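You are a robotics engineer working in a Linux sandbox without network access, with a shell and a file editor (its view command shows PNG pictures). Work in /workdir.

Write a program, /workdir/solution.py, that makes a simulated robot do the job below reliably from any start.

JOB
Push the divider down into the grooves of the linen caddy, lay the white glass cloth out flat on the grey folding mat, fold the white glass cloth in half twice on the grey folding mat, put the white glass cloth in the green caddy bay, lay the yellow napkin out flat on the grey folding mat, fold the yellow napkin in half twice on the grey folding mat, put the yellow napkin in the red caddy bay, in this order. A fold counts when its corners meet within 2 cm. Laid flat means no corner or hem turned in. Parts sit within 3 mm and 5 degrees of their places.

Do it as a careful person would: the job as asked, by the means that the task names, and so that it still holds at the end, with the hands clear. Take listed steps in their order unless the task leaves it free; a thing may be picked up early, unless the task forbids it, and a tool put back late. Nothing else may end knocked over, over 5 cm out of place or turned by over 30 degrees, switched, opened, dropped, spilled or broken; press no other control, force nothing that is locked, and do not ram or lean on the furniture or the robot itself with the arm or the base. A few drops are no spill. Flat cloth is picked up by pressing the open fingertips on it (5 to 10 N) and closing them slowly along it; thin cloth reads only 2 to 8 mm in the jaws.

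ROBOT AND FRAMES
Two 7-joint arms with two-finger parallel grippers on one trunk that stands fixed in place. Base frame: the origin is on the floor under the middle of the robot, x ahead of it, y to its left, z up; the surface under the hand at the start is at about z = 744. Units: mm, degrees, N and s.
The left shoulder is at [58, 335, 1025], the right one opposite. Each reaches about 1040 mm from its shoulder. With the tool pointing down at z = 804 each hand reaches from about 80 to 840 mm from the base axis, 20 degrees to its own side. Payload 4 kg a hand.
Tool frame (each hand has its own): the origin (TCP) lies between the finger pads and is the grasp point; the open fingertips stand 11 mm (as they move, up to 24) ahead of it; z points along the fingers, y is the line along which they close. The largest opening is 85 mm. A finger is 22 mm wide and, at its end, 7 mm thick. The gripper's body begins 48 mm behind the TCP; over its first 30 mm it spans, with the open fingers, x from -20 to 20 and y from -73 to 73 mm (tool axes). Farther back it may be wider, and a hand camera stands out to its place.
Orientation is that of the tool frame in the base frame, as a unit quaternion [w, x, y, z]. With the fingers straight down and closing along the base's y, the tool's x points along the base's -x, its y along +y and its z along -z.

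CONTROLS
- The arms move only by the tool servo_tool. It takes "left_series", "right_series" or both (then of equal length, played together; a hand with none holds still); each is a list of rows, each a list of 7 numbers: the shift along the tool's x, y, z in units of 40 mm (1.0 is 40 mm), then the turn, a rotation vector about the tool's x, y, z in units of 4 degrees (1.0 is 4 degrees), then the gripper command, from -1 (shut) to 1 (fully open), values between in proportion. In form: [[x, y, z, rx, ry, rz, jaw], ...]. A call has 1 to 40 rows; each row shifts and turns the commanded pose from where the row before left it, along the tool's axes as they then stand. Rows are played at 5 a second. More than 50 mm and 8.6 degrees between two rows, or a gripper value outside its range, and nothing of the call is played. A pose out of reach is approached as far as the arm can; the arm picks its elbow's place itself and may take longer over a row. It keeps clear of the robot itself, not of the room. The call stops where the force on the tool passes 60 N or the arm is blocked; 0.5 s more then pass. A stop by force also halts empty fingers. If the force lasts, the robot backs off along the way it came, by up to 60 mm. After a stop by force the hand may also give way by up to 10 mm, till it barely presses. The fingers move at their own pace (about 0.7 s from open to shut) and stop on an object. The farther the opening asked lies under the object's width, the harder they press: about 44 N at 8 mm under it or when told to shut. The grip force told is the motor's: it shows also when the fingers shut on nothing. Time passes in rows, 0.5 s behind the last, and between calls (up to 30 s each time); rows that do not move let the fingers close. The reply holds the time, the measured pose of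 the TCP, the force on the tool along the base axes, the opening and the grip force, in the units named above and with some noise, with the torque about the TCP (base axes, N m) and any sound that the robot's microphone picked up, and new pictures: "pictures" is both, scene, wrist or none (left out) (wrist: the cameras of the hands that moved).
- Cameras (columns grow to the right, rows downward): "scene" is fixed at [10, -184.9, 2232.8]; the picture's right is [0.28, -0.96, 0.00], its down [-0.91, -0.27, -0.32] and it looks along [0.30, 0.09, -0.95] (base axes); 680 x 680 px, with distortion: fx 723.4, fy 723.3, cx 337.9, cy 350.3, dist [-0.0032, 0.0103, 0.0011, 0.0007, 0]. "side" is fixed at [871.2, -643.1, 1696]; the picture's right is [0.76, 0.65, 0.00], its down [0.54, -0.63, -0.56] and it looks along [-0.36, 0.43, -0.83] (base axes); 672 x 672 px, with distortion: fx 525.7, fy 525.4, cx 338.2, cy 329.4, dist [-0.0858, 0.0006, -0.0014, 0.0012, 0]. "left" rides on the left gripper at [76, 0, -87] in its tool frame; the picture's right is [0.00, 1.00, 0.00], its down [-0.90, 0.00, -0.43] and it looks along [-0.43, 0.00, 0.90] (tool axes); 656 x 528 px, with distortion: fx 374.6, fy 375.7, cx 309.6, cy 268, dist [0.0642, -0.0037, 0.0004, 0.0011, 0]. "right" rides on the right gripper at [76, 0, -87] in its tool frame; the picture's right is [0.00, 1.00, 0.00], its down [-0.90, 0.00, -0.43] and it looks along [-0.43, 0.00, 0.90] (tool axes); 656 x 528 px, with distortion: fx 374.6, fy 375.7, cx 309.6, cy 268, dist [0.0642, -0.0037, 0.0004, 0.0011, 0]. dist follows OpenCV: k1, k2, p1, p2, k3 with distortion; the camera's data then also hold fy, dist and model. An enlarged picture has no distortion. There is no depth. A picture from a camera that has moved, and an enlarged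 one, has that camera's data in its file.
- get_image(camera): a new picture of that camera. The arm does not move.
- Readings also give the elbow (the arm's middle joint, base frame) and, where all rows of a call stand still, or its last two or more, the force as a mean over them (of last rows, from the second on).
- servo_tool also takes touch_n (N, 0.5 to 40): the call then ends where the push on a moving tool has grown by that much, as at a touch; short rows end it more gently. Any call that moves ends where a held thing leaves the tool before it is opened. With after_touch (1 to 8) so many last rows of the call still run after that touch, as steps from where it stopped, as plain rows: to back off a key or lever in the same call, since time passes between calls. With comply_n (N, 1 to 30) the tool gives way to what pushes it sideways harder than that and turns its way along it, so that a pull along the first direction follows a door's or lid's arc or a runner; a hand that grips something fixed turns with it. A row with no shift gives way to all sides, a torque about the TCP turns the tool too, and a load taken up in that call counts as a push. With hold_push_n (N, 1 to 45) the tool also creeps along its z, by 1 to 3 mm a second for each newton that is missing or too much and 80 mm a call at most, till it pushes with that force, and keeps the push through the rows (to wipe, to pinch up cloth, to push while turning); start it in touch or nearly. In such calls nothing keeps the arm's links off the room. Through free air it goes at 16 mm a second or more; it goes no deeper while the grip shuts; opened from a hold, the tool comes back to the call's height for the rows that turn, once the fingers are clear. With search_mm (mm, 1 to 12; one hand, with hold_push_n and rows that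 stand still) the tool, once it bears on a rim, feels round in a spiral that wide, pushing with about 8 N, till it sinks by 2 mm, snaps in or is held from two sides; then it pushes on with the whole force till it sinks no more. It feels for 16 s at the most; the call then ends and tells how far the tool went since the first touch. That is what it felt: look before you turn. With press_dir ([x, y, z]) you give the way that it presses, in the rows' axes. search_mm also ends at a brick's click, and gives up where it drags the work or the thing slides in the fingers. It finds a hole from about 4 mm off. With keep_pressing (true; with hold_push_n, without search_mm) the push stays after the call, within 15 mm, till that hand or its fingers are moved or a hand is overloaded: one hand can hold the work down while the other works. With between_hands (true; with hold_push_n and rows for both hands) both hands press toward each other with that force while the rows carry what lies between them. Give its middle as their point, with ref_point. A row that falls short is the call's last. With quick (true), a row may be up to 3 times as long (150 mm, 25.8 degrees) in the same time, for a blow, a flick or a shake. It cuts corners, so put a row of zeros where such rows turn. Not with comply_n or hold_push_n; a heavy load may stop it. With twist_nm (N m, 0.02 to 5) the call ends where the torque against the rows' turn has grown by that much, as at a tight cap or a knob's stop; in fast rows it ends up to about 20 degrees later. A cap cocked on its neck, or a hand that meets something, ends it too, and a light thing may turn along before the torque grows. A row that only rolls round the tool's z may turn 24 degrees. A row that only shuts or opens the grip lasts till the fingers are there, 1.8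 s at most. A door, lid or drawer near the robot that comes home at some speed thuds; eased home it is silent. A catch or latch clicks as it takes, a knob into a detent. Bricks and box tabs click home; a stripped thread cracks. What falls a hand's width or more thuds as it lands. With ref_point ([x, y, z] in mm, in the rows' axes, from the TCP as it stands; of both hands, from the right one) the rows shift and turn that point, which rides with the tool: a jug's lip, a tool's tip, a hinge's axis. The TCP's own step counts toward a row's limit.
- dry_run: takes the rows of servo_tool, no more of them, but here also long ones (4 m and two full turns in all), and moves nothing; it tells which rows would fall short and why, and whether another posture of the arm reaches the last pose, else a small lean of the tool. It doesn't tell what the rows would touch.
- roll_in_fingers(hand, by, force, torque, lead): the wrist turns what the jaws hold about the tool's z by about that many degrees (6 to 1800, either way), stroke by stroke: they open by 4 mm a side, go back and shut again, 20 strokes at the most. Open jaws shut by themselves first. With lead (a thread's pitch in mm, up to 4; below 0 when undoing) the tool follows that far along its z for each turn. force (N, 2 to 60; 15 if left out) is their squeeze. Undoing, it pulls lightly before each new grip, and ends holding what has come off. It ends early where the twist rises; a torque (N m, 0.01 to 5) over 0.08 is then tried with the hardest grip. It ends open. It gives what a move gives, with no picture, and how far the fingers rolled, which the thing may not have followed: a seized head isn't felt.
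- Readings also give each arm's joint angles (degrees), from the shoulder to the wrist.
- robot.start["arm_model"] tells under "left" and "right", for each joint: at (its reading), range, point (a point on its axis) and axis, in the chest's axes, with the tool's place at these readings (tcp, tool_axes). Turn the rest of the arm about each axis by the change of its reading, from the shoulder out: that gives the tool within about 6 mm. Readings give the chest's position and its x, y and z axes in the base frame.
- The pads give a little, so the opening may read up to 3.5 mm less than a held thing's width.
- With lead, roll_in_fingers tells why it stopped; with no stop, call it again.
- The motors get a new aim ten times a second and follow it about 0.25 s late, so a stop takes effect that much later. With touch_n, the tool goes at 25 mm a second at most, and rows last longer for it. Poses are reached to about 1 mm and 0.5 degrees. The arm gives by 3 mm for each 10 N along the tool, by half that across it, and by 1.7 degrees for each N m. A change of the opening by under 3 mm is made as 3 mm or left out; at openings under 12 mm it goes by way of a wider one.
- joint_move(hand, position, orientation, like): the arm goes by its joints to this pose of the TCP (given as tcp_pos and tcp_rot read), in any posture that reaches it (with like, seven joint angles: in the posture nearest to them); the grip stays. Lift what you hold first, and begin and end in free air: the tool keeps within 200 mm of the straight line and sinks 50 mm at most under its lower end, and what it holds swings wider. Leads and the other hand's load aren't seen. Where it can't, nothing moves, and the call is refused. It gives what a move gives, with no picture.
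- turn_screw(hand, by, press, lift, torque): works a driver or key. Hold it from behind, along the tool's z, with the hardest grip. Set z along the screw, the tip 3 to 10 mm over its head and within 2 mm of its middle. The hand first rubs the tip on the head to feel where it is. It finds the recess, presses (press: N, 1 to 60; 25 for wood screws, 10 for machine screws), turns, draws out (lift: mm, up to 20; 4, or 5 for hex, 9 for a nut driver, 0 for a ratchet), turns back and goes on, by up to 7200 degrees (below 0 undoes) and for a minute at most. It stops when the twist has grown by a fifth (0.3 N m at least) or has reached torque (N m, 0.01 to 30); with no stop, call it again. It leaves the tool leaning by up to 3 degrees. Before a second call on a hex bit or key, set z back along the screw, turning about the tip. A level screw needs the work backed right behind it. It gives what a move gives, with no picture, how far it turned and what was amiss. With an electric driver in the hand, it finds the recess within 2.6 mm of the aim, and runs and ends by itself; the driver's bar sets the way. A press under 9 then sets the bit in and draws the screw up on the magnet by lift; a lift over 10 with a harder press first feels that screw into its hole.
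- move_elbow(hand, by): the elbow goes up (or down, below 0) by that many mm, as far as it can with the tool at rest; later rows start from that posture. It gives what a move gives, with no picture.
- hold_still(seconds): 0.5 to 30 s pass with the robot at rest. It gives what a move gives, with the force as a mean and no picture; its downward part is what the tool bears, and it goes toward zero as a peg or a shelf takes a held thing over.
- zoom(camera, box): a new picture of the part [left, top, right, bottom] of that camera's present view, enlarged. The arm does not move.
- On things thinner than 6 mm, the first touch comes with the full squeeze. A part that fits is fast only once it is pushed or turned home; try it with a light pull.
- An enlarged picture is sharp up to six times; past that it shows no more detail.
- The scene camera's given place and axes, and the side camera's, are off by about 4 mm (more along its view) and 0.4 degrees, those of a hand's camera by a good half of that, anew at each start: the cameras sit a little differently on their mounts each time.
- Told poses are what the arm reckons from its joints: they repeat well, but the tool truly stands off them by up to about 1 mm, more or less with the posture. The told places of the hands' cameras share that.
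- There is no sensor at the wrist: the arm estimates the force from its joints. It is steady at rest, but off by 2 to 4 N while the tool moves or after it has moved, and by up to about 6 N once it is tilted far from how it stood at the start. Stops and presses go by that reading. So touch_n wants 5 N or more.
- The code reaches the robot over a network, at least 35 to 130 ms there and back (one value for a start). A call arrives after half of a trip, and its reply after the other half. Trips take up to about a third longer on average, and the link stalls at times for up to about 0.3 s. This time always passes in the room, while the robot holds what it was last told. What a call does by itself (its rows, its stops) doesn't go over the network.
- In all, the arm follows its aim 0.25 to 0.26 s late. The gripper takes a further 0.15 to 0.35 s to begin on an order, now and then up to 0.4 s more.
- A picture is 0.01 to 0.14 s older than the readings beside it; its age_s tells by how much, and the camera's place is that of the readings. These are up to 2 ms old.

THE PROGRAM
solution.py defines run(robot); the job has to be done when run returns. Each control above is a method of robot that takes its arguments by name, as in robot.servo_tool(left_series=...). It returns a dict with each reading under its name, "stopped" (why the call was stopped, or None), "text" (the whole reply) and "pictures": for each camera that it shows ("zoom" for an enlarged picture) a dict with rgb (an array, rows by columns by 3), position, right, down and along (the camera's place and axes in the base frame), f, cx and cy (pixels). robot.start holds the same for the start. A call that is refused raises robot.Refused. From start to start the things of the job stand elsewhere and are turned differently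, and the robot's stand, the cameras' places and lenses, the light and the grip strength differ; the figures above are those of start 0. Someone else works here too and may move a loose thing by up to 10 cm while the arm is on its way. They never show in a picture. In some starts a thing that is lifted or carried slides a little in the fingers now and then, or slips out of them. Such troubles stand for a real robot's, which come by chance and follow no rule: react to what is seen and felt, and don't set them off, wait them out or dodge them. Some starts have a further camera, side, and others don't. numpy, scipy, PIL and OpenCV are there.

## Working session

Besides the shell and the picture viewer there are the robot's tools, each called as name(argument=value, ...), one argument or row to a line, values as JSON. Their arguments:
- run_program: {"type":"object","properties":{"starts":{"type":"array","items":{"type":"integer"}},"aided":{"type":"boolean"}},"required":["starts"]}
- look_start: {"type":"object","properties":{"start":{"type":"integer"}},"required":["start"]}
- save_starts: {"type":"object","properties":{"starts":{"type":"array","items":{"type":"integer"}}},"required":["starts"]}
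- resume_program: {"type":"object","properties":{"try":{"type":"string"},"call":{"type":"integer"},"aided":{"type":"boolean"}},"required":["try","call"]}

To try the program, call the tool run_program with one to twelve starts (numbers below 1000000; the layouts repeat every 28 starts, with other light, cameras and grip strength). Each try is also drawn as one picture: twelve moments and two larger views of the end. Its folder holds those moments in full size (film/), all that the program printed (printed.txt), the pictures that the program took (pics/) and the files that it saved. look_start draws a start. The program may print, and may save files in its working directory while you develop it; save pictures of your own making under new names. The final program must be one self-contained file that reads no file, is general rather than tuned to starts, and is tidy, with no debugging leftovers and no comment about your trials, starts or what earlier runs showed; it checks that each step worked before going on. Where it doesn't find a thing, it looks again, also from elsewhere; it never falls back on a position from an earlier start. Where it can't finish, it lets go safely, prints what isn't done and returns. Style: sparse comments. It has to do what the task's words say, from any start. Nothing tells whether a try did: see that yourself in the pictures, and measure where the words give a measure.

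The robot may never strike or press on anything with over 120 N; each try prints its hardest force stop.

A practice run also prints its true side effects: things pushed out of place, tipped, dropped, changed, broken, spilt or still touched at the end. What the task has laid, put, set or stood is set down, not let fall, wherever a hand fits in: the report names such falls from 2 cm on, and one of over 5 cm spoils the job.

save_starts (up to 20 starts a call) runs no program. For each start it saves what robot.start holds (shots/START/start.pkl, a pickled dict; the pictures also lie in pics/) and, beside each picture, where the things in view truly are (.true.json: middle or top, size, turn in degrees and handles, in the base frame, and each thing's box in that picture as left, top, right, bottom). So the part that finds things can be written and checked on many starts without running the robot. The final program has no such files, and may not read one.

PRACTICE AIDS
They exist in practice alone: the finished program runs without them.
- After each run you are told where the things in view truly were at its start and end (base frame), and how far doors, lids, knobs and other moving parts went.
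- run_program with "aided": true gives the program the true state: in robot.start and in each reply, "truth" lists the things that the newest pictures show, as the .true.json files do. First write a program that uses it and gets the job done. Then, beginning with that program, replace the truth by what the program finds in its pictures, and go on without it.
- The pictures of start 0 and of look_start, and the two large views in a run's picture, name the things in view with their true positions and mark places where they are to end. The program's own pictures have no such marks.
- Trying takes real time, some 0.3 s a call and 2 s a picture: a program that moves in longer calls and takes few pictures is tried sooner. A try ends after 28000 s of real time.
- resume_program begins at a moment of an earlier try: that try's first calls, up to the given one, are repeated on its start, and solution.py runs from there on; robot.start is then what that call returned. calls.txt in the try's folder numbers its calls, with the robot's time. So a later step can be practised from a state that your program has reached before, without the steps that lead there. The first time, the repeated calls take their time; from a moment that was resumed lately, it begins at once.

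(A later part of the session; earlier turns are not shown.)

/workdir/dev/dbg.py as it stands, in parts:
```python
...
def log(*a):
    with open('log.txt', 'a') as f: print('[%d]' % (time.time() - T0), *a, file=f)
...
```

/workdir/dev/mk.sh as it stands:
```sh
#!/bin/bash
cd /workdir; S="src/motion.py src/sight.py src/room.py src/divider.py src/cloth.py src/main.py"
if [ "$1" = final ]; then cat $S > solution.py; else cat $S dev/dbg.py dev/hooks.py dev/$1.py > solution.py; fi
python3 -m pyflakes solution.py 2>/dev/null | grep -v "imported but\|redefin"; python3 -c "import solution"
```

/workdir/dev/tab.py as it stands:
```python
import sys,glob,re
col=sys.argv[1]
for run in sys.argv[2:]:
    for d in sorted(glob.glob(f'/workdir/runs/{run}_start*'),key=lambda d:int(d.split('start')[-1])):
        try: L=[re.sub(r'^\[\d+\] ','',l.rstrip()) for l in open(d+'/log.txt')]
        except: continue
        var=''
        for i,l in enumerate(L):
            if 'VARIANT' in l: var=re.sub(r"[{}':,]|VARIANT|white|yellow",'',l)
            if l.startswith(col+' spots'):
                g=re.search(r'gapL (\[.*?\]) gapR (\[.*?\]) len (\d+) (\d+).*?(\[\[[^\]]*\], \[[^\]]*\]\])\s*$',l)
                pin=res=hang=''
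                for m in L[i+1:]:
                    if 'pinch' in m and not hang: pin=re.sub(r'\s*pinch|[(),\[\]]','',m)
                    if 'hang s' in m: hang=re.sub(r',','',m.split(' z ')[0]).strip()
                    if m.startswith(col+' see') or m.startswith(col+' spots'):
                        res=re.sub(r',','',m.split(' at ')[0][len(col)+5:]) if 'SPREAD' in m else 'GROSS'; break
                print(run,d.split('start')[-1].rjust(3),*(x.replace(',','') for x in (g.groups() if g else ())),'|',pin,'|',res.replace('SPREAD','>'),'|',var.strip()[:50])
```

run_program(
  starts=[1,3,4,18,6,12,14,16,17,19,20,21],
  aided=true,
)

```text
start 1: the program ran to its end; ended at 463 s after 189 calls; force stops 0; side effects: none; picture: runs/060_start1/film.png
truly, at the start (base frame, mm): linen caddy middle [565.0, -583.0, 761.0], turned -84.0 degrees; divider middle [782.0, -137.0, 781.0], turned -112.0 degrees; white glass cloth middle [470.0, 184.0, 741.0], its own corners [[320.0, 367.0, 740.0], [331.0, 6.0, 741.0], [611.0, 7.0, 748.0], [599.0, 368.0, 741.0]], 100% lying open; grey folding mat top [535.0, -195.0, 744.0], turned -90.0 degrees; green caddy bay top [465.0, -593.0, 747.0], turned -84.0 degrees; yellow napkin middle [682.0, 192.0, 740.0], its own corners [[537.0, 360.0, 741.0], [515.0, 58.0, 741.0], [818.0, 31.0, 741.0], [839.0, 333.0, 742.0]], 100% lying open; red caddy bay top [664.0, -573.0, 747.0], turned -84.0 degrees; slotted rest middle [782.0, -137.0, 752.0], turned -112.0 degrees
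truly, at the end (base frame, mm): linen caddy middle [565.0, -580.0, 761.0], turned -84.0 degrees; divider middle [565.0, -580.0, 781.0], turned -84.0 degrees; white glass cloth middle [462.0, -590.0, 752.0], its own corners [[367.0, -537.0, 748.0], [386.0, -518.0, 748.0], [384.0, -515.0, 750.0], [395.0, -511.0, 751.0]], 27% lying open; grey folding mat top [535.0, -195.0, 744.0], turned -90.0 degrees; green caddy bay top [465.0, -590.0, 747.0], turned -84.0 degrees; yellow napkin middle [667.0, -575.0, 752.0], its own corners [[590.0, -503.0, 749.0], [590.0, -524.0, 748.0], [582.0, -510.0, 748.0], [592.0, -511.0, 749.0]], 27% lying open; red caddy bay top [664.0, -571.0, 747.0], turned -84.0 degrees; leaflet middle [905.0, -487.0, 873.0], turned -88.0 degrees

start 3: the program ran to its end; ended at 847 s after 338 calls; force stops 0; side effects: none; picture: runs/060_start3/film.png
truly, at the start (base frame, mm): linen caddy middle [620.0, -468.0, 761.0], turned 78.0 degrees; divider middle [817.0, -36.0, 781.0], turned -87.0 degrees; white glass cloth middle [540.0, 294.0, 741.0], its own corners [[382.0, 471.0, 741.0], [408.0, 111.0, 747.0], [688.0, 123.0, 746.0], [662.0, 483.0, 741.0]], 100% lying open; grey folding mat top [585.0, -95.0, 744.0], turned -90.0 degrees; green caddy bay top [718.0, -489.0, 747.0], turned 78.0 degrees; yellow napkin middle [787.0, 273.0, 741.0], its own corners [[588.0, 372.0, 741.0], [686.0, 86.0, 746.0], [975.0, 178.0, 741.0], [877.0, 464.0, 742.0]], 100% lying open; red caddy bay top [522.0, -448.0, 747.0], turned 78.0 degrees
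truly, at the end (base frame, mm): linen caddy middle [621.0, -467.0, 761.0], turned 78.0 degrees; divider middle [621.0, -466.0, 781.0], turned -102.0 degrees; white glass cloth middle [720.0, -492.0, 752.0], its own corners [[672.0, -389.0, 751.0], [674.0, -398.0, 748.0], [675.0, -396.0, 750.0], [690.0, -393.0, 751.0]], 26% lying open; grey folding mat top [585.0, -95.0, 744.0], turned -90.0 degrees; green caddy bay top [718.0, -488.0, 747.0], turned 78.0 degrees; yellow napkin middle [524.0, 134.0, 753.0], its own corners [[489.0, 325.0, 741.0], [448.0, 32.0, 745.0], [477.0, 10.0, 745.0], [476.0, 125.0, 744.0]], 39% lying open; red caddy bay top [523.0, -447.0, 747.0], turned 78.0 degrees
Stopped: time. Not done: the yellow napkin.

start 4: the program ran to its end; ended at 507 s after 201 calls; force stops 0; side effects: none; picture: runs/060_start4/film.png
truly, at the start (base frame, mm): linen caddy middle [644.0, -452.0, 761.0], turned -87.0 degrees; divider middle [837.0, -29.0, 781.0], turned -100.0 degrees; white glass cloth middle [539.0, 287.0, 741.0], its own corners [[446.0, 505.0, 741.0], [357.0, 156.0, 733.0], [624.0, 77.0, 745.0], [715.0, 426.0, 742.0]], 100% lying open; grey folding mat top [585.0, -95.0, 744.0], turned -90.0 degrees; green caddy bay top [544.0, -457.0, 747.0], turned -87.0 degrees; yellow napkin middle [798.0, 272.0, 740.0], its own corners [[678.0, 458.0, 741.0], [616.0, 162.0, 741.0], [912.0, 94.0, 741.0], [973.0, 390.0, 742.0]], 100% lying open; red caddy bay top [744.0, -447.0, 747.0], turned -87.0 degrees
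truly, at the end (base frame, mm): linen caddy middle [644.0, -449.0, 761.0], turned -87.0 degrees; divider middle [644.0, -448.0, 781.0], turned -87.0 degrees; white glass cloth middle [542.0, -454.0, 751.0], its own corners [[464.0, -373.0, 752.0], [476.0, -378.0, 748.0], [477.0, -374.0, 749.0], [474.0, -369.0, 751.0]], 27% lying open; grey folding mat top [585.0, -95.0, 744.0], turned -90.0 degrees; green caddy bay top [544.0, -454.0, 747.0], turned -87.0 degrees; yellow napkin middle [743.0, -459.0, 753.0], its own corners [[660.0, -384.0, 748.0], [665.0, -428.0, 748.0], [668.0, -415.0, 748.0], [647.0, -404.0, 747.0]], 28% lying open; red caddy bay top [744.0, -444.0, 747.0], turned -87.0 degrees; leaflet middle [964.0, -370.0, 873.0], turned -90.0 degrees

start 18: the program ran to its end; ended at 600 s after 224 calls; force stops 0; side effects: none; picture: runs/060_start18/film.png
truly, at the start (base frame, mm): linen caddy middle [624.0, -434.0, 761.0], turned -173.0 degrees; divider middle [817.0, 83.0, 781.0], turned -85.0 degrees; white glass cloth middle [531.0, 399.0, 741.0], its own corners [[443.0, 619.0, 741.0], [355.0, 273.0, 716.0], [611.0, 186.0, 746.0], [710.0, 534.0, 741.0]], 100% lying open; grey folding mat top [585.0, 5.0, 744.0], turned -90.0 degrees; green caddy bay top [613.0, -335.0, 747.0], turned -173.0 degrees; yellow napkin middle [797.0, 333.0, 741.0], its own corners [[679.0, 521.0, 741.0], [613.0, 225.0, 742.0], [908.0, 153.0, 741.0], [974.0, 448.0, 742.0]], 100% lying open; red caddy bay top [635.0, -533.0, 747.0], turned -173.0 degrees; slotted rest middle [817.0, 83.0, 752.0], turned -85.0 degrees
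truly, at the end (base frame, mm): linen caddy middle [614.0, -642.0, 761.0], turned -172.0 degrees; divider middle [614.0, -642.0, 781.0], turned -172.0 degrees; white glass cloth middle [604.0, -538.0, 751.0], its own corners [[521.0, -467.0, 754.0], [530.0, -469.0, 748.0], [530.0, -464.0, 749.0], [525.0, -460.0, 751.0]], 27% lying open; grey folding mat top [585.0, 5.0, 744.0], turned -90.0 degrees; green caddy bay top [600.0, -543.0, 747.0], turned -172.0 degrees; yellow napkin middle [628.0, -736.0, 750.0], its own corners [[541.0, -673.0, 751.0], [549.0, -676.0, 748.0], [551.0, -676.0, 748.0], [554.0, -667.0, 748.0]], 27% lying open; red caddy bay top [627.0, -741.0, 747.0], turned -172.0 degrees

start 6: the program ran to its end; ended at 619 s after 251 calls; force stops 0; side effects: none; picture: runs/060_start6/film.png
truly, at the start (base frame, mm): linen caddy middle [518.0, -532.0, 761.0], turned -173.0 degrees; divider middle [746.0, -59.0, 781.0], turned -74.0 degrees; white glass cloth middle [455.0, 252.0, 742.0], its own corners [[302.0, 433.0, 741.0], [318.0, 72.0, 745.0], [599.0, 76.0, 746.0], [582.0, 437.0, 742.0]], 100% lying open; grey folding mat top [485.0, -95.0, 744.0], turned -90.0 degrees; green caddy bay top [506.0, -433.0, 747.0], turned -173.0 degrees; yellow napkin middle [701.0, 295.0, 740.0], its own corners [[557.0, 464.0, 741.0], [533.0, 163.0, 741.0], [835.0, 133.0, 741.0], [859.0, 435.0, 742.0]], 100% lying open; red caddy bay top [530.0, -631.0, 747.0], turned -173.0 degrees; leaflet middle [790.0, -409.0, 873.0], turned -87.0 degrees
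truly, at the end (base frame, mm): linen caddy middle [527.0, -547.0, 761.0], turned -173.0 degrees; divider middle [528.0, -547.0, 781.0], turned -173.0 degrees; white glass cloth middle [517.0, -437.0, 752.0], its own corners [[435.0, -363.0, 754.0], [444.0, -365.0, 748.0], [445.0, -361.0, 749.0], [451.0, -361.0, 755.0]], 26% lying open; grey folding mat top [485.0, -95.0, 744.0], turned -90.0 degrees; green caddy bay top [515.0, -448.0, 747.0], turned -173.0 degrees; yellow napkin middle [540.0, -638.0, 750.0], its own corners [[448.0, -603.0, 748.0], [461.0, -566.0, 748.0], [463.0, -566.0, 748.0], [479.0, -562.0, 750.0]], 29% lying open; red caddy bay top [539.0, -646.0, 747.0], turned -173.0 degrees; leaflet middle [790.0, -409.0, 873.0], turned -87.0 degrees

start 12: the program ran to its end; ended at 518 s after 206 calls; force stops 0; side effects: none; picture: runs/060_start12/film.png
truly, at the start (base frame, mm): linen caddy middle [592.0, -418.0, 761.0], turned -91.0 degrees; divider middle [741.0, -45.0, 781.0], turned -90.0 degrees; white glass cloth middle [478.0, 343.0, 741.0], its own corners [[307.0, 504.0, 732.0], [364.0, 149.0, 745.0], [642.0, 185.0, 743.0], [582.0, 542.0, 741.0]], 100% lying open; grey folding mat top [535.0, -45.0, 744.0], turned -90.0 degrees; green caddy bay top [492.0, -417.0, 747.0], turned -91.0 degrees; yellow napkin middle [744.0, 315.0, 741.0], its own corners [[668.0, 523.0, 741.0], [542.0, 248.0, 741.0], [815.0, 116.0, 741.0], [941.0, 391.0, 742.0]], 100% lying open; red caddy bay top [692.0, -419.0, 747.0], turned -91.0 degrees; slotted rest middle [741.0, -45.0, 752.0], turned -90.0 degrees
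truly, at the end (base frame, mm): linen caddy middle [592.0, -417.0, 761.0], turned -91.0 degrees; divider middle [593.0, -416.0, 781.0], turned -91.0 degrees; white glass cloth middle [495.0, -416.0, 751.0], its own corners [[424.0, -328.0, 751.0], [436.0, -335.0, 748.0], [436.0, -329.0, 750.0], [439.0, -325.0, 751.0]], 26% lying open; grey folding mat top [535.0, -45.0, 744.0], turned -90.0 degrees; green caddy bay top [492.0, -415.0, 747.0], turned -91.0 degrees; yellow napkin middle [691.0, -415.0, 750.0], its own corners [[611.0, -344.0, 752.0], [619.0, -346.0, 748.0], [625.0, -346.0, 749.0], [621.0, -340.0, 749.0]], 27% lying open; red caddy bay top [692.0, -418.0, 747.0], turned -91.0 degrees; leaflet middle [912.0, -310.0, 873.0], turned -91.0 degrees

start 14: the program ran to its end; ended at 562 s after 228 calls; force stops 0; side effects: none; picture: runs/060_start14/film.png
truly, at the start (base frame, mm): linen caddy middle [601.0, -518.0, 761.0], turned -89.0 degrees; divider middle [796.0, -82.0, 781.0], turned -90.0 degrees; white glass cloth middle [525.0, 227.0, 741.0], its own corners [[379.0, 413.0, 741.0], [382.0, 52.0, 741.0], [662.0, 46.0, 746.0], [659.0, 407.0, 742.0]], 100% lying open; grey folding mat top [585.0, -145.0, 744.0], turned -90.0 degrees; green caddy bay top [501.0, -521.0, 747.0], turned -89.0 degrees; yellow napkin middle [767.0, 269.0, 740.0], its own corners [[592.0, 405.0, 741.0], [630.0, 105.0, 741.0], [932.0, 138.0, 741.0], [893.0, 438.0, 742.0]], 100% lying open; red caddy bay top [701.0, -516.0, 747.0], turned -89.0 degrees; slotted rest middle [796.0, -82.0, 752.0], turned -90.0 degrees
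truly, at the end (base frame, mm): linen caddy middle [603.0, -515.0, 761.0], turned -89.0 degrees; divider middle [603.0, -514.0, 781.0], turned -89.0 degrees; white glass cloth middle [505.0, -520.0, 751.0], its own corners [[428.0, -432.0, 749.0], [441.0, -442.0, 748.0], [443.0, -437.0, 749.0], [443.0, -432.0, 750.0]], 27% lying open; grey folding mat top [585.0, -145.0, 744.0], turned -90.0 degrees; green caddy bay top [503.0, -517.0, 747.0], turned -89.0 degrees; yellow napkin middle [705.0, -518.0, 751.0], its own corners [[623.0, -479.0, 749.0], [638.0, -427.0, 748.0], [639.0, -437.0, 749.0], [648.0, -452.0, 751.0]], 28% lying open; red caddy bay top [703.0, -513.0, 747.0], turned -89.0 degrees; leaflet middle [926.0, -496.0, 873.0], turned -88.0 degrees

start 16: the program ran to its end; ended at 507 s after 203 calls; force stops 0; side effects: none; picture: runs/060_start16/film.png
truly, at the start (base frame, mm): linen caddy middle [524.0, -381.0, 761.0], turned -95.0 degrees; divider middle [694.0, -80.0, 781.0], turned -91.0 degrees; white glass cloth middle [455.0, 419.0, 741.0], its own corners [[321.0, 614.0, 741.0], [301.0, 254.0, 741.0], [580.0, 229.0, 743.0], [600.0, 590.0, 741.0]], 100% lying open; grey folding mat top [485.0, 5.0, 744.0], turned -90.0 degrees; green caddy bay top [425.0, -372.0, 747.0], turned -95.0 degrees; yellow napkin middle [679.0, 360.0, 741.0], its own corners [[569.0, 553.0, 741.0], [491.0, 261.0, 741.0], [782.0, 176.0, 741.0], [861.0, 468.0, 742.0]], 100% lying open; red caddy bay top [624.0, -391.0, 747.0], turned -95.0 degrees; slotted rest middle [694.0, -80.0, 752.0], turned -91.0 degrees; leaflet middle [864.0, -266.0, 873.0], turned -90.0 degrees
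truly, at the end (base frame, mm): linen caddy middle [525.0, -380.0, 761.0], turned -95.0 degrees; divider middle [525.0, -379.0, 781.0], turned -95.0 degrees; white glass cloth middle [429.0, -373.0, 752.0], its own corners [[369.0, -275.0, 751.0], [373.0, -288.0, 748.0], [375.0, -281.0, 749.0], [384.0, -279.0, 750.0]], 26% lying open; grey folding mat top [485.0, 5.0, 744.0], turned -90.0 degrees; green caddy bay top [425.0, -370.0, 747.0], turned -95.0 degrees; yellow napkin middle [629.0, -394.0, 752.0], its own corners [[574.0, -306.0, 749.0], [578.0, -316.0, 747.0], [567.0, -303.0, 748.0], [571.0, -324.0, 749.0]], 27% lying open; red caddy bay top [624.0, -389.0, 747.0], turned -95.0 degrees; leaflet middle [864.0, -266.0, 873.0], turned -90.0 degrees; slotted rest middle [694.0, -80.0, 752.0], turned -90.0 degrees

start 17: the program ran to its end; ended at 768 s after 311 calls; force stops 0; side effects: none; picture: runs/060_start17/film.png
truly, at the start (base frame, mm): linen caddy middle [628.0, -486.0, 761.0], turned -94.0 degrees; divider middle [805.0, -118.0, 781.0], turned -93.0 degrees; white glass cloth middle [517.0, 288.0, 741.0], its own corners [[377.0, 479.0, 741.0], [368.0, 118.0, 738.0], [648.0, 103.0, 748.0], [657.0, 464.0, 741.0]], 100% lying open; grey folding mat top [585.0, -95.0, 744.0], turned -90.0 degrees; green caddy bay top [528.0, -479.0, 747.0], turned -94.0 degrees; yellow napkin middle [790.0, 289.0, 740.0], its own corners [[708.0, 495.0, 741.0], [590.0, 216.0, 741.0], [867.0, 93.0, 741.0], [985.0, 371.0, 742.0]], 100% lying open; red caddy bay top [728.0, -493.0, 747.0], turned -94.0 degrees; slotted rest middle [805.0, -118.0, 752.0], turned -93.0 degrees
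truly, at the end (base frame, mm): linen caddy middle [629.0, -484.0, 761.0], turned -94.0 degrees; divider middle [629.0, -483.0, 781.0], turned -94.0 degrees; white glass cloth middle [535.0, -482.0, 751.0], its own corners [[476.0, -387.0, 751.0], [485.0, -392.0, 748.0], [488.0, -391.0, 749.0], [490.0, -387.0, 751.0]], 27% lying open; grey folding mat top [585.0, -95.0, 744.0], turned -90.0 degrees; green caddy bay top [529.0, -477.0, 747.0], turned -94.0 degrees; yellow napkin middle [524.0, 128.0, 748.0], its own corners [[480.0, 319.0, 741.0], [430.0, 23.0, 745.0], [454.0, 12.0, 745.0], [452.0, 105.0, 745.0]], 43% lying open; red caddy bay top [728.0, -491.0, 747.0], turned -94.0 degrees
Stopped: time. Not done: the yellow napkin.

start 19: the program ran to its end; ended at 523 s after 211 calls; force stops 0; side effects: none; picture: runs/060_start19/film.png
truly, at the start (base frame, mm): linen caddy middle [573.0, -439.0, 761.0], turned -93.0 degrees; divider middle [757.0, 10.0, 781.0], turned -94.0 degrees; white glass cloth middle [486.0, 327.0, 741.0], its own corners [[359.0, 527.0, 741.0], [326.0, 168.0, 740.0], [604.0, 133.0, 746.0], [637.0, 493.0, 742.0]], 100% lying open; grey folding mat top [535.0, -45.0, 744.0], turned -90.0 degrees; green caddy bay top [473.0, -434.0, 747.0], turned -93.0 degrees; yellow napkin middle [740.0, 369.0, 740.0], its own corners [[613.0, 551.0, 741.0], [561.0, 253.0, 741.0], [859.0, 195.0, 741.0], [911.0, 493.0, 742.0]], 100% lying open; red caddy bay top [673.0, -443.0, 747.0], turned -93.0 degrees; slotted rest middle [757.0, 10.0, 752.0], turned -94.0 degrees
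truly, at the end (base frame, mm): linen caddy middle [574.0, -437.0, 761.0], turned -93.0 degrees; divider middle [575.0, -437.0, 781.0], turned -93.0 degrees; white glass cloth middle [474.0, -432.0, 751.0], its own corners [[410.0, -340.0, 751.0], [416.0, -348.0, 748.0], [418.0, -346.0, 750.0], [420.0, -338.0, 751.0]], 27% lying open; grey folding mat top [535.0, -45.0, 744.0], turned -90.0 degrees; green caddy bay top [474.0, -433.0, 747.0], turned -93.0 degrees; yellow napkin middle [673.0, -440.0, 750.0], its own corners [[602.0, -378.0, 751.0], [602.0, -356.0, 748.0], [604.0, -356.0, 749.0], [614.0, -371.0, 750.0]], 29% lying open; red caddy bay top [674.0, -442.0, 747.0], turned -93.0 degrees; leaflet middle [909.0, -306.0, 873.0], turned -91.0 degrees

start 20: the program ran to its end; ended at 520 s after 219 calls; force stops 0; side effects: none; picture: runs/060_start20/film.png
truly, at the start (base frame, mm): linen caddy middle [579.0, -516.0, 761.0], turned -94.0 degrees; divider middle [764.0, -185.0, 781.0], turned -90.0 degrees; white glass cloth middle [497.0, 225.0, 741.0], its own corners [[374.0, 427.0, 741.0], [334.0, 68.0, 742.0], [612.0, 29.0, 745.0], [650.0, 388.0, 741.0]], 100% lying open; grey folding mat top [535.0, -145.0, 744.0], turned -90.0 degrees; green caddy bay top [479.0, -508.0, 747.0], turned -94.0 degrees; yellow napkin middle [760.0, 210.0, 741.0], its own corners [[562.0, 311.0, 741.0], [657.0, 24.0, 745.0], [947.0, 113.0, 741.0], [852.0, 400.0, 742.0]], 100% lying open; red caddy bay top [679.0, -524.0, 747.0], turned -94.0 degrees; slotted rest middle [764.0, -185.0, 752.0], turned -90.0 degrees
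truly, at the end (base frame, mm): linen caddy middle [579.0, -515.0, 761.0], turned -94.0 degrees; divider middle [580.0, -514.0, 781.0], turned -94.0 degrees; white glass cloth middle [477.0, -508.0, 751.0], its own corners [[413.0, -417.0, 752.0], [419.0, -426.0, 748.0], [420.0, -420.0, 750.0], [421.0, -414.0, 751.0]], 26% lying open; grey folding mat top [535.0, -145.0, 744.0], turned -90.0 degrees; green caddy bay top [480.0, -507.0, 747.0], turned -94.0 degrees; yellow napkin middle [690.0, -528.0, 752.0], its own corners [[626.0, -449.0, 751.0], [639.0, -448.0, 748.0], [636.0, -436.0, 749.0], [644.0, -442.0, 750.0]], 27% lying open; red caddy bay top [679.0, -523.0, 747.0], turned -94.0 degrees; leaflet middle [913.0, -415.0, 873.0], turned -91.0 degrees; slotted rest middle [764.0, -185.0, 752.0], turned -90.0 degrees

start 21: the program ran to its end; ended at 536 s after 217 calls; force stops 0; side effects: none; picture: runs/060_start21/film.png
truly, at the start (base frame, mm): linen caddy middle [595.0, -411.0, 761.0], turned -89.0 degrees; divider middle [765.0, 37.0, 781.0], turned -94.0 degrees; white glass cloth middle [468.0, 374.0, 740.0], its own corners [[304.0, 528.0, 712.0], [362.0, 175.0, 741.0], [638.0, 223.0, 742.0], [564.0, 577.0, 741.0]], 100% lying open; grey folding mat top [535.0, -45.0, 744.0], turned -90.0 degrees; green caddy bay top [495.0, -413.0, 747.0], turned -89.0 degrees; yellow napkin middle [734.0, 304.0, 741.0], its own corners [[641.0, 505.0, 741.0], [538.0, 221.0, 741.0], [821.0, 112.0, 741.0], [924.0, 396.0, 742.0]], 100% lying open; red caddy bay top [695.0, -410.0, 747.0], turned -89.0 degrees; slotted rest middle [765.0, 37.0, 752.0], turned -94.0 degrees
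truly, at the end (base frame, mm): linen caddy middle [596.0, -408.0, 761.0], turned -89.0 degrees; divider middle [596.0, -407.0, 781.0], turned -89.0 degrees; white glass cloth middle [494.0, -410.0, 752.0], its own corners [[424.0, -325.0, 752.0], [428.0, -333.0, 748.0], [428.0, -327.0, 749.0], [427.0, -322.0, 751.0]], 28% lying open; grey folding mat top [535.0, -45.0, 744.0], turned -90.0 degrees; green caddy bay top [496.0, -410.0, 747.0], turned -89.0 degrees; yellow napkin middle [702.0, -413.0, 752.0], its own corners [[638.0, -327.0, 748.0], [631.0, -366.0, 748.0], [641.0, -349.0, 748.0], [610.0, -344.0, 748.0]], 29% lying open; red caddy bay top [696.0, -407.0, 747.0], turned -89.0 degrees; leaflet middle [914.0, -320.0, 873.0], turned -90.0 degrees
```

```bash
cd /workdir; cat > dev/f8.sh <<'EOF'
#!/bin/bash
for d in $(ls -d /workdir/runs/$1_start* | sort -V); do [ -n "$2" ] && [[ ! " $2 " =~ " ${d##*_start} " ]] && continue; echo "== ${d##*_start} "; awk '/spots|judge/{s=1} /gripped|REDO|SPREAD/{if($0!~/judge/)s=0} s&&/pinch/{print; next} /VARIANT|TROUBLE|SPREAD|Error|flat\?|REACH|judge|REDO|THIN|spots|spans|!!|divider home/{print}' $d/log.txt | grep -vE "released|gripped|white see a.*XX" | sed 's/^\[[0-9]*\] //; s/len.*t [0-9]*//; s/ at \[.*//; s/^white /w /; s/^yellow /y /; s/VARIANT//; s/(8[45][^)]*), //; s/SPREAD/>/; s/flat? .*\] \([01]\.[0-9]*\) \[.*\]/flat \1/; s/^ *//; s/\[\[.*\]\]//; s/gap[LR] //g;s/divider home/D/' | tr -d ",':()" | cut -c1-70 | awk '{ if ($2=="spots"||$2=="see") printf "\n%s", $0; else printf " | %s", $0 } END {print ""}'; done
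EOF
chmod +x dev/f8.sh; dev/f8.sh 060
```

```text
== 1 
 | D True 88 | flat 0.98 OK | spans [5.1 1.3 8.5]
w spots [13 2] [3 7]   | pinch [2.1 24.5 2.5 24.7]
w see a [6 -6 -1 1] b [1 5 4 -10] > 17 | judge 3.2 5.3 0.98 OK | pinch [8.7 16.6]
w see a [-15 2 5 8] b [18 -3 -2 -13] > 38 | yellow soff -5 | flat 0.946 OK | spans [ 0.4 -3.9  3.3]
y spots [14 -5] [-1 6]   | pinch [2.9 24.8 1.5 24.7]
y see a [10 -18 4 4] b [-1 -2 5 -2] > 28 | judge 7.5 -0.6 0.938 OK | pinch [2.5 24.8]
y see a [9 -12 3 1] b [-2 0 6 -4] > 21
== 3 
 | SHORT {right [4 0 -17]} [[791 -38 852] [10 82 -45 4 16 86 81]] REACH | D True 141 | flat 0.995 OK | spans [ 0.9  1.3 10.2]
w spots [8 -1] [1 3]   | pinch [2.3 36.0 6.3 21.8]
w see a [7 -22 5 10] b [5 20 -13 -12] > 45 | judge 8.3 16.6 1.062 REDO | pinch [2.3 35.9 8.9 36.0] | flat 0.974 OK | pinch [2.3 35.7 2.3 35.8] | spans [ 5.1  3.5 11.8]
w spots [9 2] [3 7]   | pinch [2.0 36.5 2.0 35.7]
w see a [5 -5 0 0] b [5 5 3 -13] > 18 | judge 4.6 5.0 0.995 OK | pinch [4.0 36.1]
w see a [4 -5 -3 4] b [7 3 2 -12] > 18 | yellow soff -8 | flat 0.92 NO | flat 0.945 OK | spans [-1.3 -1.   2.2]
y spots [23 1] [-3 12]   | pinch [2.3 35.8 1.7 36.1]
y see a [8 -13 2 2] b [9 -22 5 8] > 38 | deck 17 28
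y see a [16 -19 -4 8] b [-7 -7 19 -4] > 35 | judge 10.4 11.1 1.001 REDO | TROUBLE time
== 4 
 | D True 92 | flat 0.983 OK | spans [3.7 3.1 7.2]
w spots [5 0] [1 8]   | pinch [2.0 42.5 2.0 42.9]
w see a [3 -5 -1 4] b [5 -2 -1 -2] > 11 | judge 0.3 5.3 1.006 OK | pinch [5.5 26.1]
w see a [1 -5 -1 4] b [9 -3 -4 -1] > 14 | yellow soff 3 | flat 0.944 OK | spans [-0.3 -3.5  2.5]
y spots [8 -8] [-2 7]   | pinch [2.4 17.0 1.5 42.8]
y see a [11 -17 -2 8] b [12 -10 -18 16] > 36 | deck 28 43
y see a [28 -24 -9 5] b [-24 4 -4 24] > 59 | judge -12.7 11.0 1.028 OK | pinch [2.9 42.9]
y see a [24 -20 -8 4] b [-1 -4 -8 13] > 44
== 6 
 | D False 88 | D True 183 | flat 0.998 OK | spans [4.6 1.6 8.2]
w spots [13 1] [3 6]   | pinch [1.9 25.7 2.4 26.4]
w see a [5 -7 1 1] b [6 2 1 -9] > 16 | judge 4.6 4.8 0.987 OK | pinch [4.3 25.9]
w see a [3 -5 0 3] b [8 0 -1 -7] > 18
w see a [1 -3 1 1] b [9 0 -1 -7] > 16 | yellow soff -8 | flat 0.951 OK | spans [ 1.1 -2.5  3.3]
y spots [11 -6] [-2 6]   | pinch [1.9 25.7 1.7 25.8]
y see a [3 0 -1 -2] b [-8 9 7 -9] > 18 | deck -17 -19
y see a [-4 2 1 0] b [1 6 4 -12] > 18 | judge -2.5 -0.1 0.946 OK | pinch [1.7 26.2] | THIN NOSE
y see a [-11 3 2 6] b [7 3 1 -12] > 26
y see a [-27 8 8 10] b [18 1 -1 -18] > 51
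== 12 
 | D True 88 | flat 0.975 OK | spans [2.2 0.2 7.8]
w spots [12 -4] [4 4]   | pinch [2.0 28.9 2.0 28.7]
w see a [1 -6 1 3] b [7 0 -1 -6] > 14 | judge 0.7 7.0 0.98 OK | pinch [6.0 9.3]
w see a [1 -6 0 4] b [10 -2 -2 -5] > 15 | yellow soff 3 | flat 0.958 OK | spans [-2.1 -6.1  1.1]
y spots [7 -6] [1 3]   | pinch [2.0 28.5 1.6 29.1]
y see a [3 -1 -3 2] b [0 3 -2 -2] > 7 | judge -2.4 -0.2 0.932 OK | pinch [3.2 28.7]
y see a [0 -2 -2 4] b [8 0 -6 -2] > 14
== 14 
 | D True 88 | flat 0.989 OK | spans [4.3 2.8 9.9]
w spots [12 0] [0 5]   | !! 233.8 stopped in row 3 right hand the held thing left the tool; the | pinch [7.1 20.0 2.1 32.7]
w see a [4 -5 -1 3] b [4 2 -3 -3] > 10 | judge 5.2 5.8 1.013 OK | pinch [6.3 9.4]
w see a [4 -6 -1 4] b [11 -2 -4 -4] > 16 | yellow soff -5 | flat 0.882 NO | flat 0.939 OK | spans [-4.7 -3.6  3.7]
y spots [15 -5] [1 -3]   | pinch [2.1 32.1 1.7 32.6]
y see a [-4 17 2 -15] b [-3 2 4 -3] > 32 | judge 4.4 2.2 0.972 OK | pinch [2.3 33.0]
y see a [-30 22 12 -3] b [15 -1 -2 -11] > 54
== 16 
 | D True 94 | flat 0.991 OK | spans [2.8 1.3 8.9]
w spots [13 0] [3 6]   | pinch [1.9 31.2 1.9 31.1]
w see a [4 -7 1 2] b [5 4 1 -10] > 17 | judge 4.8 5.0 0.991 OK | pinch [5.3 20.8]
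w see a [5 -7 0 3] b [7 2 0 -9] > 16 | yellow soff -8 | flat 0.969 OK | spans [-0.9 -3.1  2. ]
y spots [7 2] [3 6]   | !! 404.5 stopped in row 4 left hand the held thing left the tool; the  | pinch [1.9 30.5 0.0 24.8] | pinch [1.9 30.9 1.5 30.9]
y see a [15 -3 4 -16] b [-11 -4 12 4] > 35 | judge 5.1 0.7 0.948 OK | pinch [2.7 30.4]
y see a [6 -3 9 -12] b [-1 -6 6 0] > 21
== 17 
 | D True 89 | flat 0.894 NO | !! 181.3 stopped in row 28 right hand the arm was blocked; the command | flat 0.934 OK | spans [ 0.3 -5.1  1.4]
w spots [6 12] [-13 -12]   | pinch [5.2 6.7 2.0 35.8] | judge 2.3 51.4 1.223 REDO | pinch [2.0 35.6 2.4 35.2] | flat 0.966 OK | pinch [2.4 35.6 2.4 35.4] | spans [1.  0.2 6.2]
w spots [12 5] [-1 3]   | pinch [3.6 35.7 2.0 35.7]
w see a [6 -5 -2 1] b [7 0 -3 -4] > 14 | judge 2.9 10.3 1.016 OK | pinch [4.4 36.3]
w see a [2 -3 -2 3] b [9 0 -3 -5] > 14 | yellow soff 3 | flat 0.951 OK | spans [ 0.4 -4.   4. ]
y spots [11 -8] [-5 4]   | pinch [2.0 35.8 1.6 35.5]
y see a [4 -1 -5 2] b [10 -11 -11 12] > 23 | deck 22 35
y see a [19 -16 -17 13] b [-10 13 8 -11] > 43 | judge 12.0 12.4 0.975 REDO | TROUBLE time
== 18 
 | SHORT {right [1 -1 -28]} [[789 82 841] [19 84 -49 4 22 74 79]] REACH | D True 148 | flat 0.977 OK | spans [4.8 2.6 8.1]
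w spots [2 -1] [5 11]   | pinch [2.0 41.8 2.0 41.6]
w see a [3 -9 0 6] b [-2 1 -1 2] > 15 | judge -0.1 7.2 0.999 OK | pinch [4.5 41.8]
w see a [0 -5 1 4] b [6 -3 -4 1] > 12 | yellow soff -5 | flat 0.945 OK | spans [ 0.8 -3.2  2.3]
y spots [9 -4] [0 8]   | pinch [2.0 41.1 2.0 16.1]
y see a [8 -4 -5 0] b [-3 6 3 -6] > 16 | judge 4.5 4.3 0.953 OK | pinch [4.8 6.0] | SHORT {right [-3 12 19]} [[632 -787 805] [-39 82 5 2 -5 95 46]] REACH | SHORT {right [0 0 -70]} [[631 -789 817] [-39 81 6 2 -6 96 46]] REACH
y see a [1 -3 -3 5] b [8 0 -2 -6] > 15
== 19 
 | D True 89 | flat 0.986 OK | spans [5.7 4.3 9. ]
w spots [6 0] [1 8]   | !! 215.0 stopped in row 5 right hand the held thing left the tool; the | pinch [5.6 5.8 2.0 31.7]
w see a [1 -5 0 4] b [10 -5 -7 2] > 16 | deck 11 20
w see a [9 -10 -5 6] b [-1 4 0 -3] > 19 | judge 4.4 3.9 1.02 OK | pinch [6.0 18.6]
w see a [3 -5 -3 5] b [6 0 -2 -4] > 11 | yellow soff -5 | flat 0.953 OK | spans [ 0.5 -3.1  3.3]
y spots [9 -6] [-2 5]   | pinch [2.0 32.3 1.5 31.9]
y see a [3 -1 -1 -1] b [-12 11 11 -10] > 24 | deck -23 -27
y see a [0 0 0 0] b [-5 9 9 -13] > 22 | judge -3.0 1.0 0.967 OK | pinch [3.2 31.8]
y see a [-13 9 9 -5] b [3 4 2 -9] > 22
== 20 
 | D True 88 | flat 1.002 OK | spans [2.7 1.3 9.2]
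w spots [15 -5] [3 3]   | !! 213.7 stopped in row 5 left hand the held thing left the tool; the  | pinch [2.9 43.5 1.9 44.0]
w see a [5 -9 0 4] b [4 -5 -6 6] > 18 | deck 10 18
w see a [10 -14 -4 8] b [-4 5 1 -2] > 25 | judge 7.7 6.6 1.03 OK | pinch [5.5 26.3]
w see a [2 -7 -1 5] b [5 -1 -2 -2] > 13 | yellow soff -8 | flat 0.973 OK | spans [-2.5 -5.   4.4]
y spots [10 -4] [-1 1]   | !! 419.9 stopped in row 3 left hand the held thing left the tool; the  | pinch [2.4 43.9 1.6 44.5]
y see a [5 -10 3 2] b [2 -5 5 -1] > 17 | judge 3.9 -1.7 0.954 OK | pinch [1.6 43.9] | THIN NOSE
y see a [2 -7 4 2] b [3 -7 5 -1] > 16
y see a [-6 -4 8 2] b [10 -3 1 -8] > 19
== 21 
 | D True 89 | flat 0.995 OK | spans [ 6.2  3.4 12.4]
w spots [7 2] [2 7]   | pinch [2.0 23.4 2.4 23.7]
w see a [7 -11 0 4] b [-2 2 0 -1] > 19 | judge 6.5 7.7 1.026 OK | pinch [5.2 5.0]
w see a [2 -6 0 5] b [3 -1 -1 0] > 11 | yellow soff 3 | flat 0.958 OK | spans [ 0.5 -3.2  2.6]
y spots [5 -8] [-1 5]   | pinch [2.4 23.9 1.6 23.4]
y see a [8 -11 -6 9] b [15 -12 -21 18] > 42 | deck 33 50
y see a [23 -17 -12 5] b [-26 4 -6 28] > 57 | judge -16.1 13.3 1.01 OK | pinch [9.6 23.6]
y see a [19 -20 -3 3] b [-8 -1 -11 20] > 40
```

```bash
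cd /workdir && python3 dev/tab.py yellow 052 053 054 055 056 057 058 060 | cut -c1-175; grep -h "caddy\|divider\|!!\|SHORT" runs/060_start18/log.txt | cut -c1-200
```

```text
052   3 [14 -9] [-1 4] 290 303 [[129 4] [-7 2]] |  2.3 7.8 746 2.0 9.2 745 | a [5 -6 -1 1] b [1 -1 -3 3] > 12 | gap 7 still True (24 34 10 8 18)
052   6 [14 -5] [0 7] 289 302 [[128 4] [-9 3]] |  4.1 3.7 746 1.9 7.1 745 | a [10 -17 3 5] b [6 -11 0 6] > 32 | gap 4 still True (22 30 8 0 8)
052  12 [2 -2] [-1 10] 291 302 [[129 5] [-9 4]] |  4.4 4.7 746 1.6 28.7 746 | a [4 -4 -2 2] b [5 0 -2 -2] > 9 | gap 7 still False (22 30 10 0 18)
052  14 [12 -6] [-2 5] 293 303 [[130 3] [-8 2]] |  3.6 9.6 746 3.1 8.9 746 | a [-1 4 9 -12] b [21 -22 -15 17] > 43 | gap 4 still False (24 34 10 8 18)
052  16 [9 -4] [-2 5] 293 302 [[130 5] [-7 4]] |  3.4 9.6 747 1.9 7.0 745 | a [7 -5 0 -2] b [2 -3 1 0] > 15 | gap 7 still False (22 30 8 0 8)
052  18 [8 -5] [-5 6] 291 302 [[128 4] [-9 3]] |  2.8 4.6 746 2.0 5.3 745 | a [0 1 1 -3] b [-13 12 11 -9] > 25 | gap 4 still True (22 30 10 0 18)
054   2 [16 -2] [1 5] 295 302 [[130 5] [-7 3]] |  1.6 43.6 0.0 35.2 | GROSS | opening 46 rows 5
054   4 [8 -7] [0 6] 290 303 [[130 4] [-6 1]] |  2.4 42.7 1.5 42.7 | a [30 -23 -10 2] b [-30 18 13 -1] > 72 | opening 54 rows 10
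054   4 [14 -5] [-4 3] 290 298 [[125 4] [-10 5]] |  2.9 42.4 2.0 43.1 | a [25 -19 -9 3] b [-13 -8 14 7] > 44 | opening 54 rows 10
057   1 [12 -5] [-1 5] 293 303 [[129 5] [-9 3]] |  2.5 24.5 1.5 24.8 | a [5 -3 -5 3] b [-3 3 0 0] > 10 | late 10
057   3 [14 -16] [-33 -10] 296 303 [[133 6] [-16 5]] |  1.7 35.8 1.7 36.1 | a [4 -1 -16 14] b [-4 -26 19 11] > 47 | late 6 shift 3 slide 3
057   4 [17 -21] [-35 -11] 292 302 [[130 3] [-17 2]] |  2.4 42.8 1.5 42.6 | a [13 -18 -15 20] b [-5 -19 16 7] > 45 | late 10 shift 2 slide 5
057   6 [5 9] [16 14] 293 298 [[129 5] [-9 2]] |  1.7 25.9 1.7 25.8 | GROSS | late 6
057  12 [16 -19] [-35 -12] 296 303 [[130 3] [-18 3]] |  2.0 28.5 1.6 28.9 | a [8 -9 -17 19] b [0 -18 16 2] > 38 | late 10 shift 2 slide 5
057  14 [12 -8] [-7 -3] 291 297 [[126 3] [-11 3]] |  2.7 32.9 1.7 32.4 | a [20 -17 -15 11] b [-1 -4 5 0] > 37 | late 10
057  16 [-1 4] [1 13] 292 301 [[130 3] [-12 5]] |  2.7 30.9 1.5 30.6 | a [2 -6 1 3] b [2 -17 1 15] > 33 | late 6
057  17 [12 -8] [-1 4] 291 302 [[130 3] [-7 2]] |  1.6 35.9 1.6 35.7 | a [2 -3 -2 2] b [7 -6 -12 11] > 23 | late 10
057  18 [12 -17] [-33 -9] 295 302 [[132 4] [-17 2]] |  2.5 41.4 1.5 42.6 | a [18 -23 -15 19] b [-14 -8 19 4] > 47 | late 6 shift 3 slide 3
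057  19 [15 -16] [-34 -13] 299 302 [[129 4] [-18 5]] |  2.4 31.3 1.5 31.7 | a [11 -17 -14 20] b [-5 -16 14 6] > 43 | late 6 shift 3 slide 3
057  20 [16 -1] [0 3] 297 302 [[129 5] [-9 3]] |  1.6 43.3 1.6 43.6 | a [6 -5 -2 2] b [10 -5 -9 4] > 21 | late 10 shift 2 slide 5
057  21 [9 -20] [-36 -13] 291 298 [[125 5] [-21 6]] |  2.4 23.8 1.6 23.1 | a [20 -21 -16 17] b [-18 -22 26 14] > 56 | late 6
058   0 [15 -5] [2 0] 298 302 [[133 -3] [-4 3]] |  6.0 35.3 1.5 44.1 | GROSS | slide 0 pre 7 nf 22 soff -8
058   2 [24 4] [38 -3] 266 260 [[128 -5] [-7 -4]] |  2.3 44.4 3.7 43.8 | a [1 -30 14 15] b [11 36 -22 -25] > 76 | slide 4 pre 7 nf 12 soff -8
058   5 [12 1] [4 -5] 298 292 [[131 -1] [-7 3]] |  1.6 41.9 1.6 41.3 | GROSS | slide 0 pre 0 nf 22 soff -4
058   7 [13 -6] [-1 1] 295 302 [[131 -5] [-7 2]] |  8.2 13.7 2.0 25.2 | a [23 -15 -12 4] b [-12 2 12 -2] > 42 | slide 4 pre 0 nf 12 soff -8
058   8 [16 -3] [5 0] 296 299 [[130 -6] [-8 2]] |  2.4 20.3 1.6 20.9 | GROSS | slide 0 pre 7 nf 12 soff -8
058   9 [6 12] [33 20] 294 302 [[135 0] [-2 0]] |  1.7 22.0 10.4 21.3 | GROSS | slide 4 pre 7 nf 22 soff -4
058  10 [14 -5] [0 -1] 298 302 [[132 -5] [-5 2]] |  5.2 18.0 1.6 27.4 | GROSS | slide 0 pre 0 nf 12 soff -8
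058  11 [8 -3] [0 -1] 294 296 [[135 -5] [-2 1]] |  8.4 26.7 1.1 27.1 | GROSS | slide 4 pre 0 nf 22 soff -8
058  13 [11 2] [3 1] 300 299 [[133 -1] [-5 2]] |  1.5 42.9 1.5 42.3 | GROSS | slide 0 pre 7 nf 22 soff -4
058  15 [16 -7] [-1 -1] 296 302 [[130 -4] [-7 3]] |  2.9 38.4 1.6 38.7 | a [18 -17 -12 10] b [-3 -3 9 -4] > 34 | slide 4 pre 7 nf 12 soff -8
058  22 [10 13] [36 17] 298 302 [[133 -2] [-4 -4]] |  1.6 25.4 1.6 24.5 | GROSS | slide 0 pre 0 nf 22 soff -8
058  24 [11 -4] [2 -4] 294 295 [[135 1] [-3 3]] |  2.1 15.2 1.3 43.6 | GROSS | slide 4 pre 0 nf 12 soff -4
060   1 [14 -5] [-1 6] 292 302 [[131 0] [-6 0]] |  2.9 24.8 1.5 24.7 | a [10 -18 4 4] b [-1 -2 5 -2] > 28 | soff -5
060   3 [23 1] [-3 12] 288 298 [[124 -5] [-13 4]] |  2.3 35.8 1.7 36.1 | a [8 -13 2 2] b [9 -22 5 8] > 38 | soff -8
060   4 [8 -8] [-2 7] 287 302 [[131 6] [-8 -1]] |  2.4 17.0 1.5 42.8 | a [11 -17 -2 8] b [12 -10 -18 16] > 36 | soff 3
060   6 [11 -6] [-2 6] 290 302 [[131 -3] [-8 1]] |  1.9 25.7 1.7 25.8 | a [3 0 -1 -2] b [-8 9 7 -9] > 18 | soff -8
060  12 [7 -6] [1 3] 289 299 [[130 7] [-7 -1]] |  2.0 28.5 1.6 29.1 | a [3 -1 -3 2] b [0 3 -2 -2] > 7 | soff 3
060  14 [15 -5] [1 -3] 289 292 [[130 0] [-9 0]] |  2.1 32.1 1.7 32.6 | a [-4 17 2 -15] b [-3 2 4 -3] > 32 | soff -5
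060  16 [7 2] [3 6] 295 299 [[133 -3] [-4 0]] |  1.9 30.9 1.5 30.9 | a [15 -3 4 -16] b [-11 -4 12 4] > 35 | soff -8
060  17 [11 -8] [-5 4] 291 302 [[132 8] [-7 2]] |  2.0 35.8 1.6 35.5 | a [4 -1 -5 2] b [10 -11 -11 12] > 23 | soff 3
060  18 [9 -4] [0 8] 290 302 [[130 0] [-8 0]] |  2.0 41.1 2.0 16.1 | a [8 -4 -5 0] b [-3 6 3 -6] > 16 | soff -5
060  19 [9 -6] [-2 5] 291 301 [[131 1] [-8 2]] |  2.0 32.3 1.5 31.9 | a [3 -1 -1 -1] b [-12 11 11 -10] > 24 | soff -5
060  20 [10 -4] [-1 1] 292 298 [[132 -2] [-6 1]] |  2.4 43.9 1.6 44.5 | a [5 -10 3 2] b [2 -5 5 -1] > 17 | soff -8
060  21 [5 -8] [-1 5] 289 301 [[130 8] [-9 2]] |  2.4 23.9 1.6 23.4 | a [8 -11 -6 9] b [15 -12 -21 18] > 42 | soff 3
[69] divider at [818, 84, 745] [0, 0, 100] 50
[89]   SHORT {'right': [1, -1, -28]} [([789, 82, 841], [19, 84, -49, 4, 22, 74, 79])] REACH
[131]   SHORT {'right': [1, 0, -14]} [([617, -641, 875], [-58, 46, -33, 86, 5, 31, 43])] 
[165] divider at [588, -15, 745] [0, 0, 100] 106
[213]   SHORT {'right': [0, 1, -13]} [([615, -641, 861], [-36, 54, -16, 56, 14, 70, 29])] 
[228]   SHORT {'right': [0, 0, -22]} [([611, -642, 878], [-28, 52, 4, 55, -4, 73, -50])] 
[228] divider home True 148
[1755]   SHORT {'right': [-3, 12, 19]} [([632, -787, 805], [-39, 82, 5, 2, -5, 95, 46])] REACH
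[1765]   SHORT {'right': [0, 0, -70]} [([631, -789, 817], [-39, 81, 6, 2, -6, 96, 46])] REACH
```

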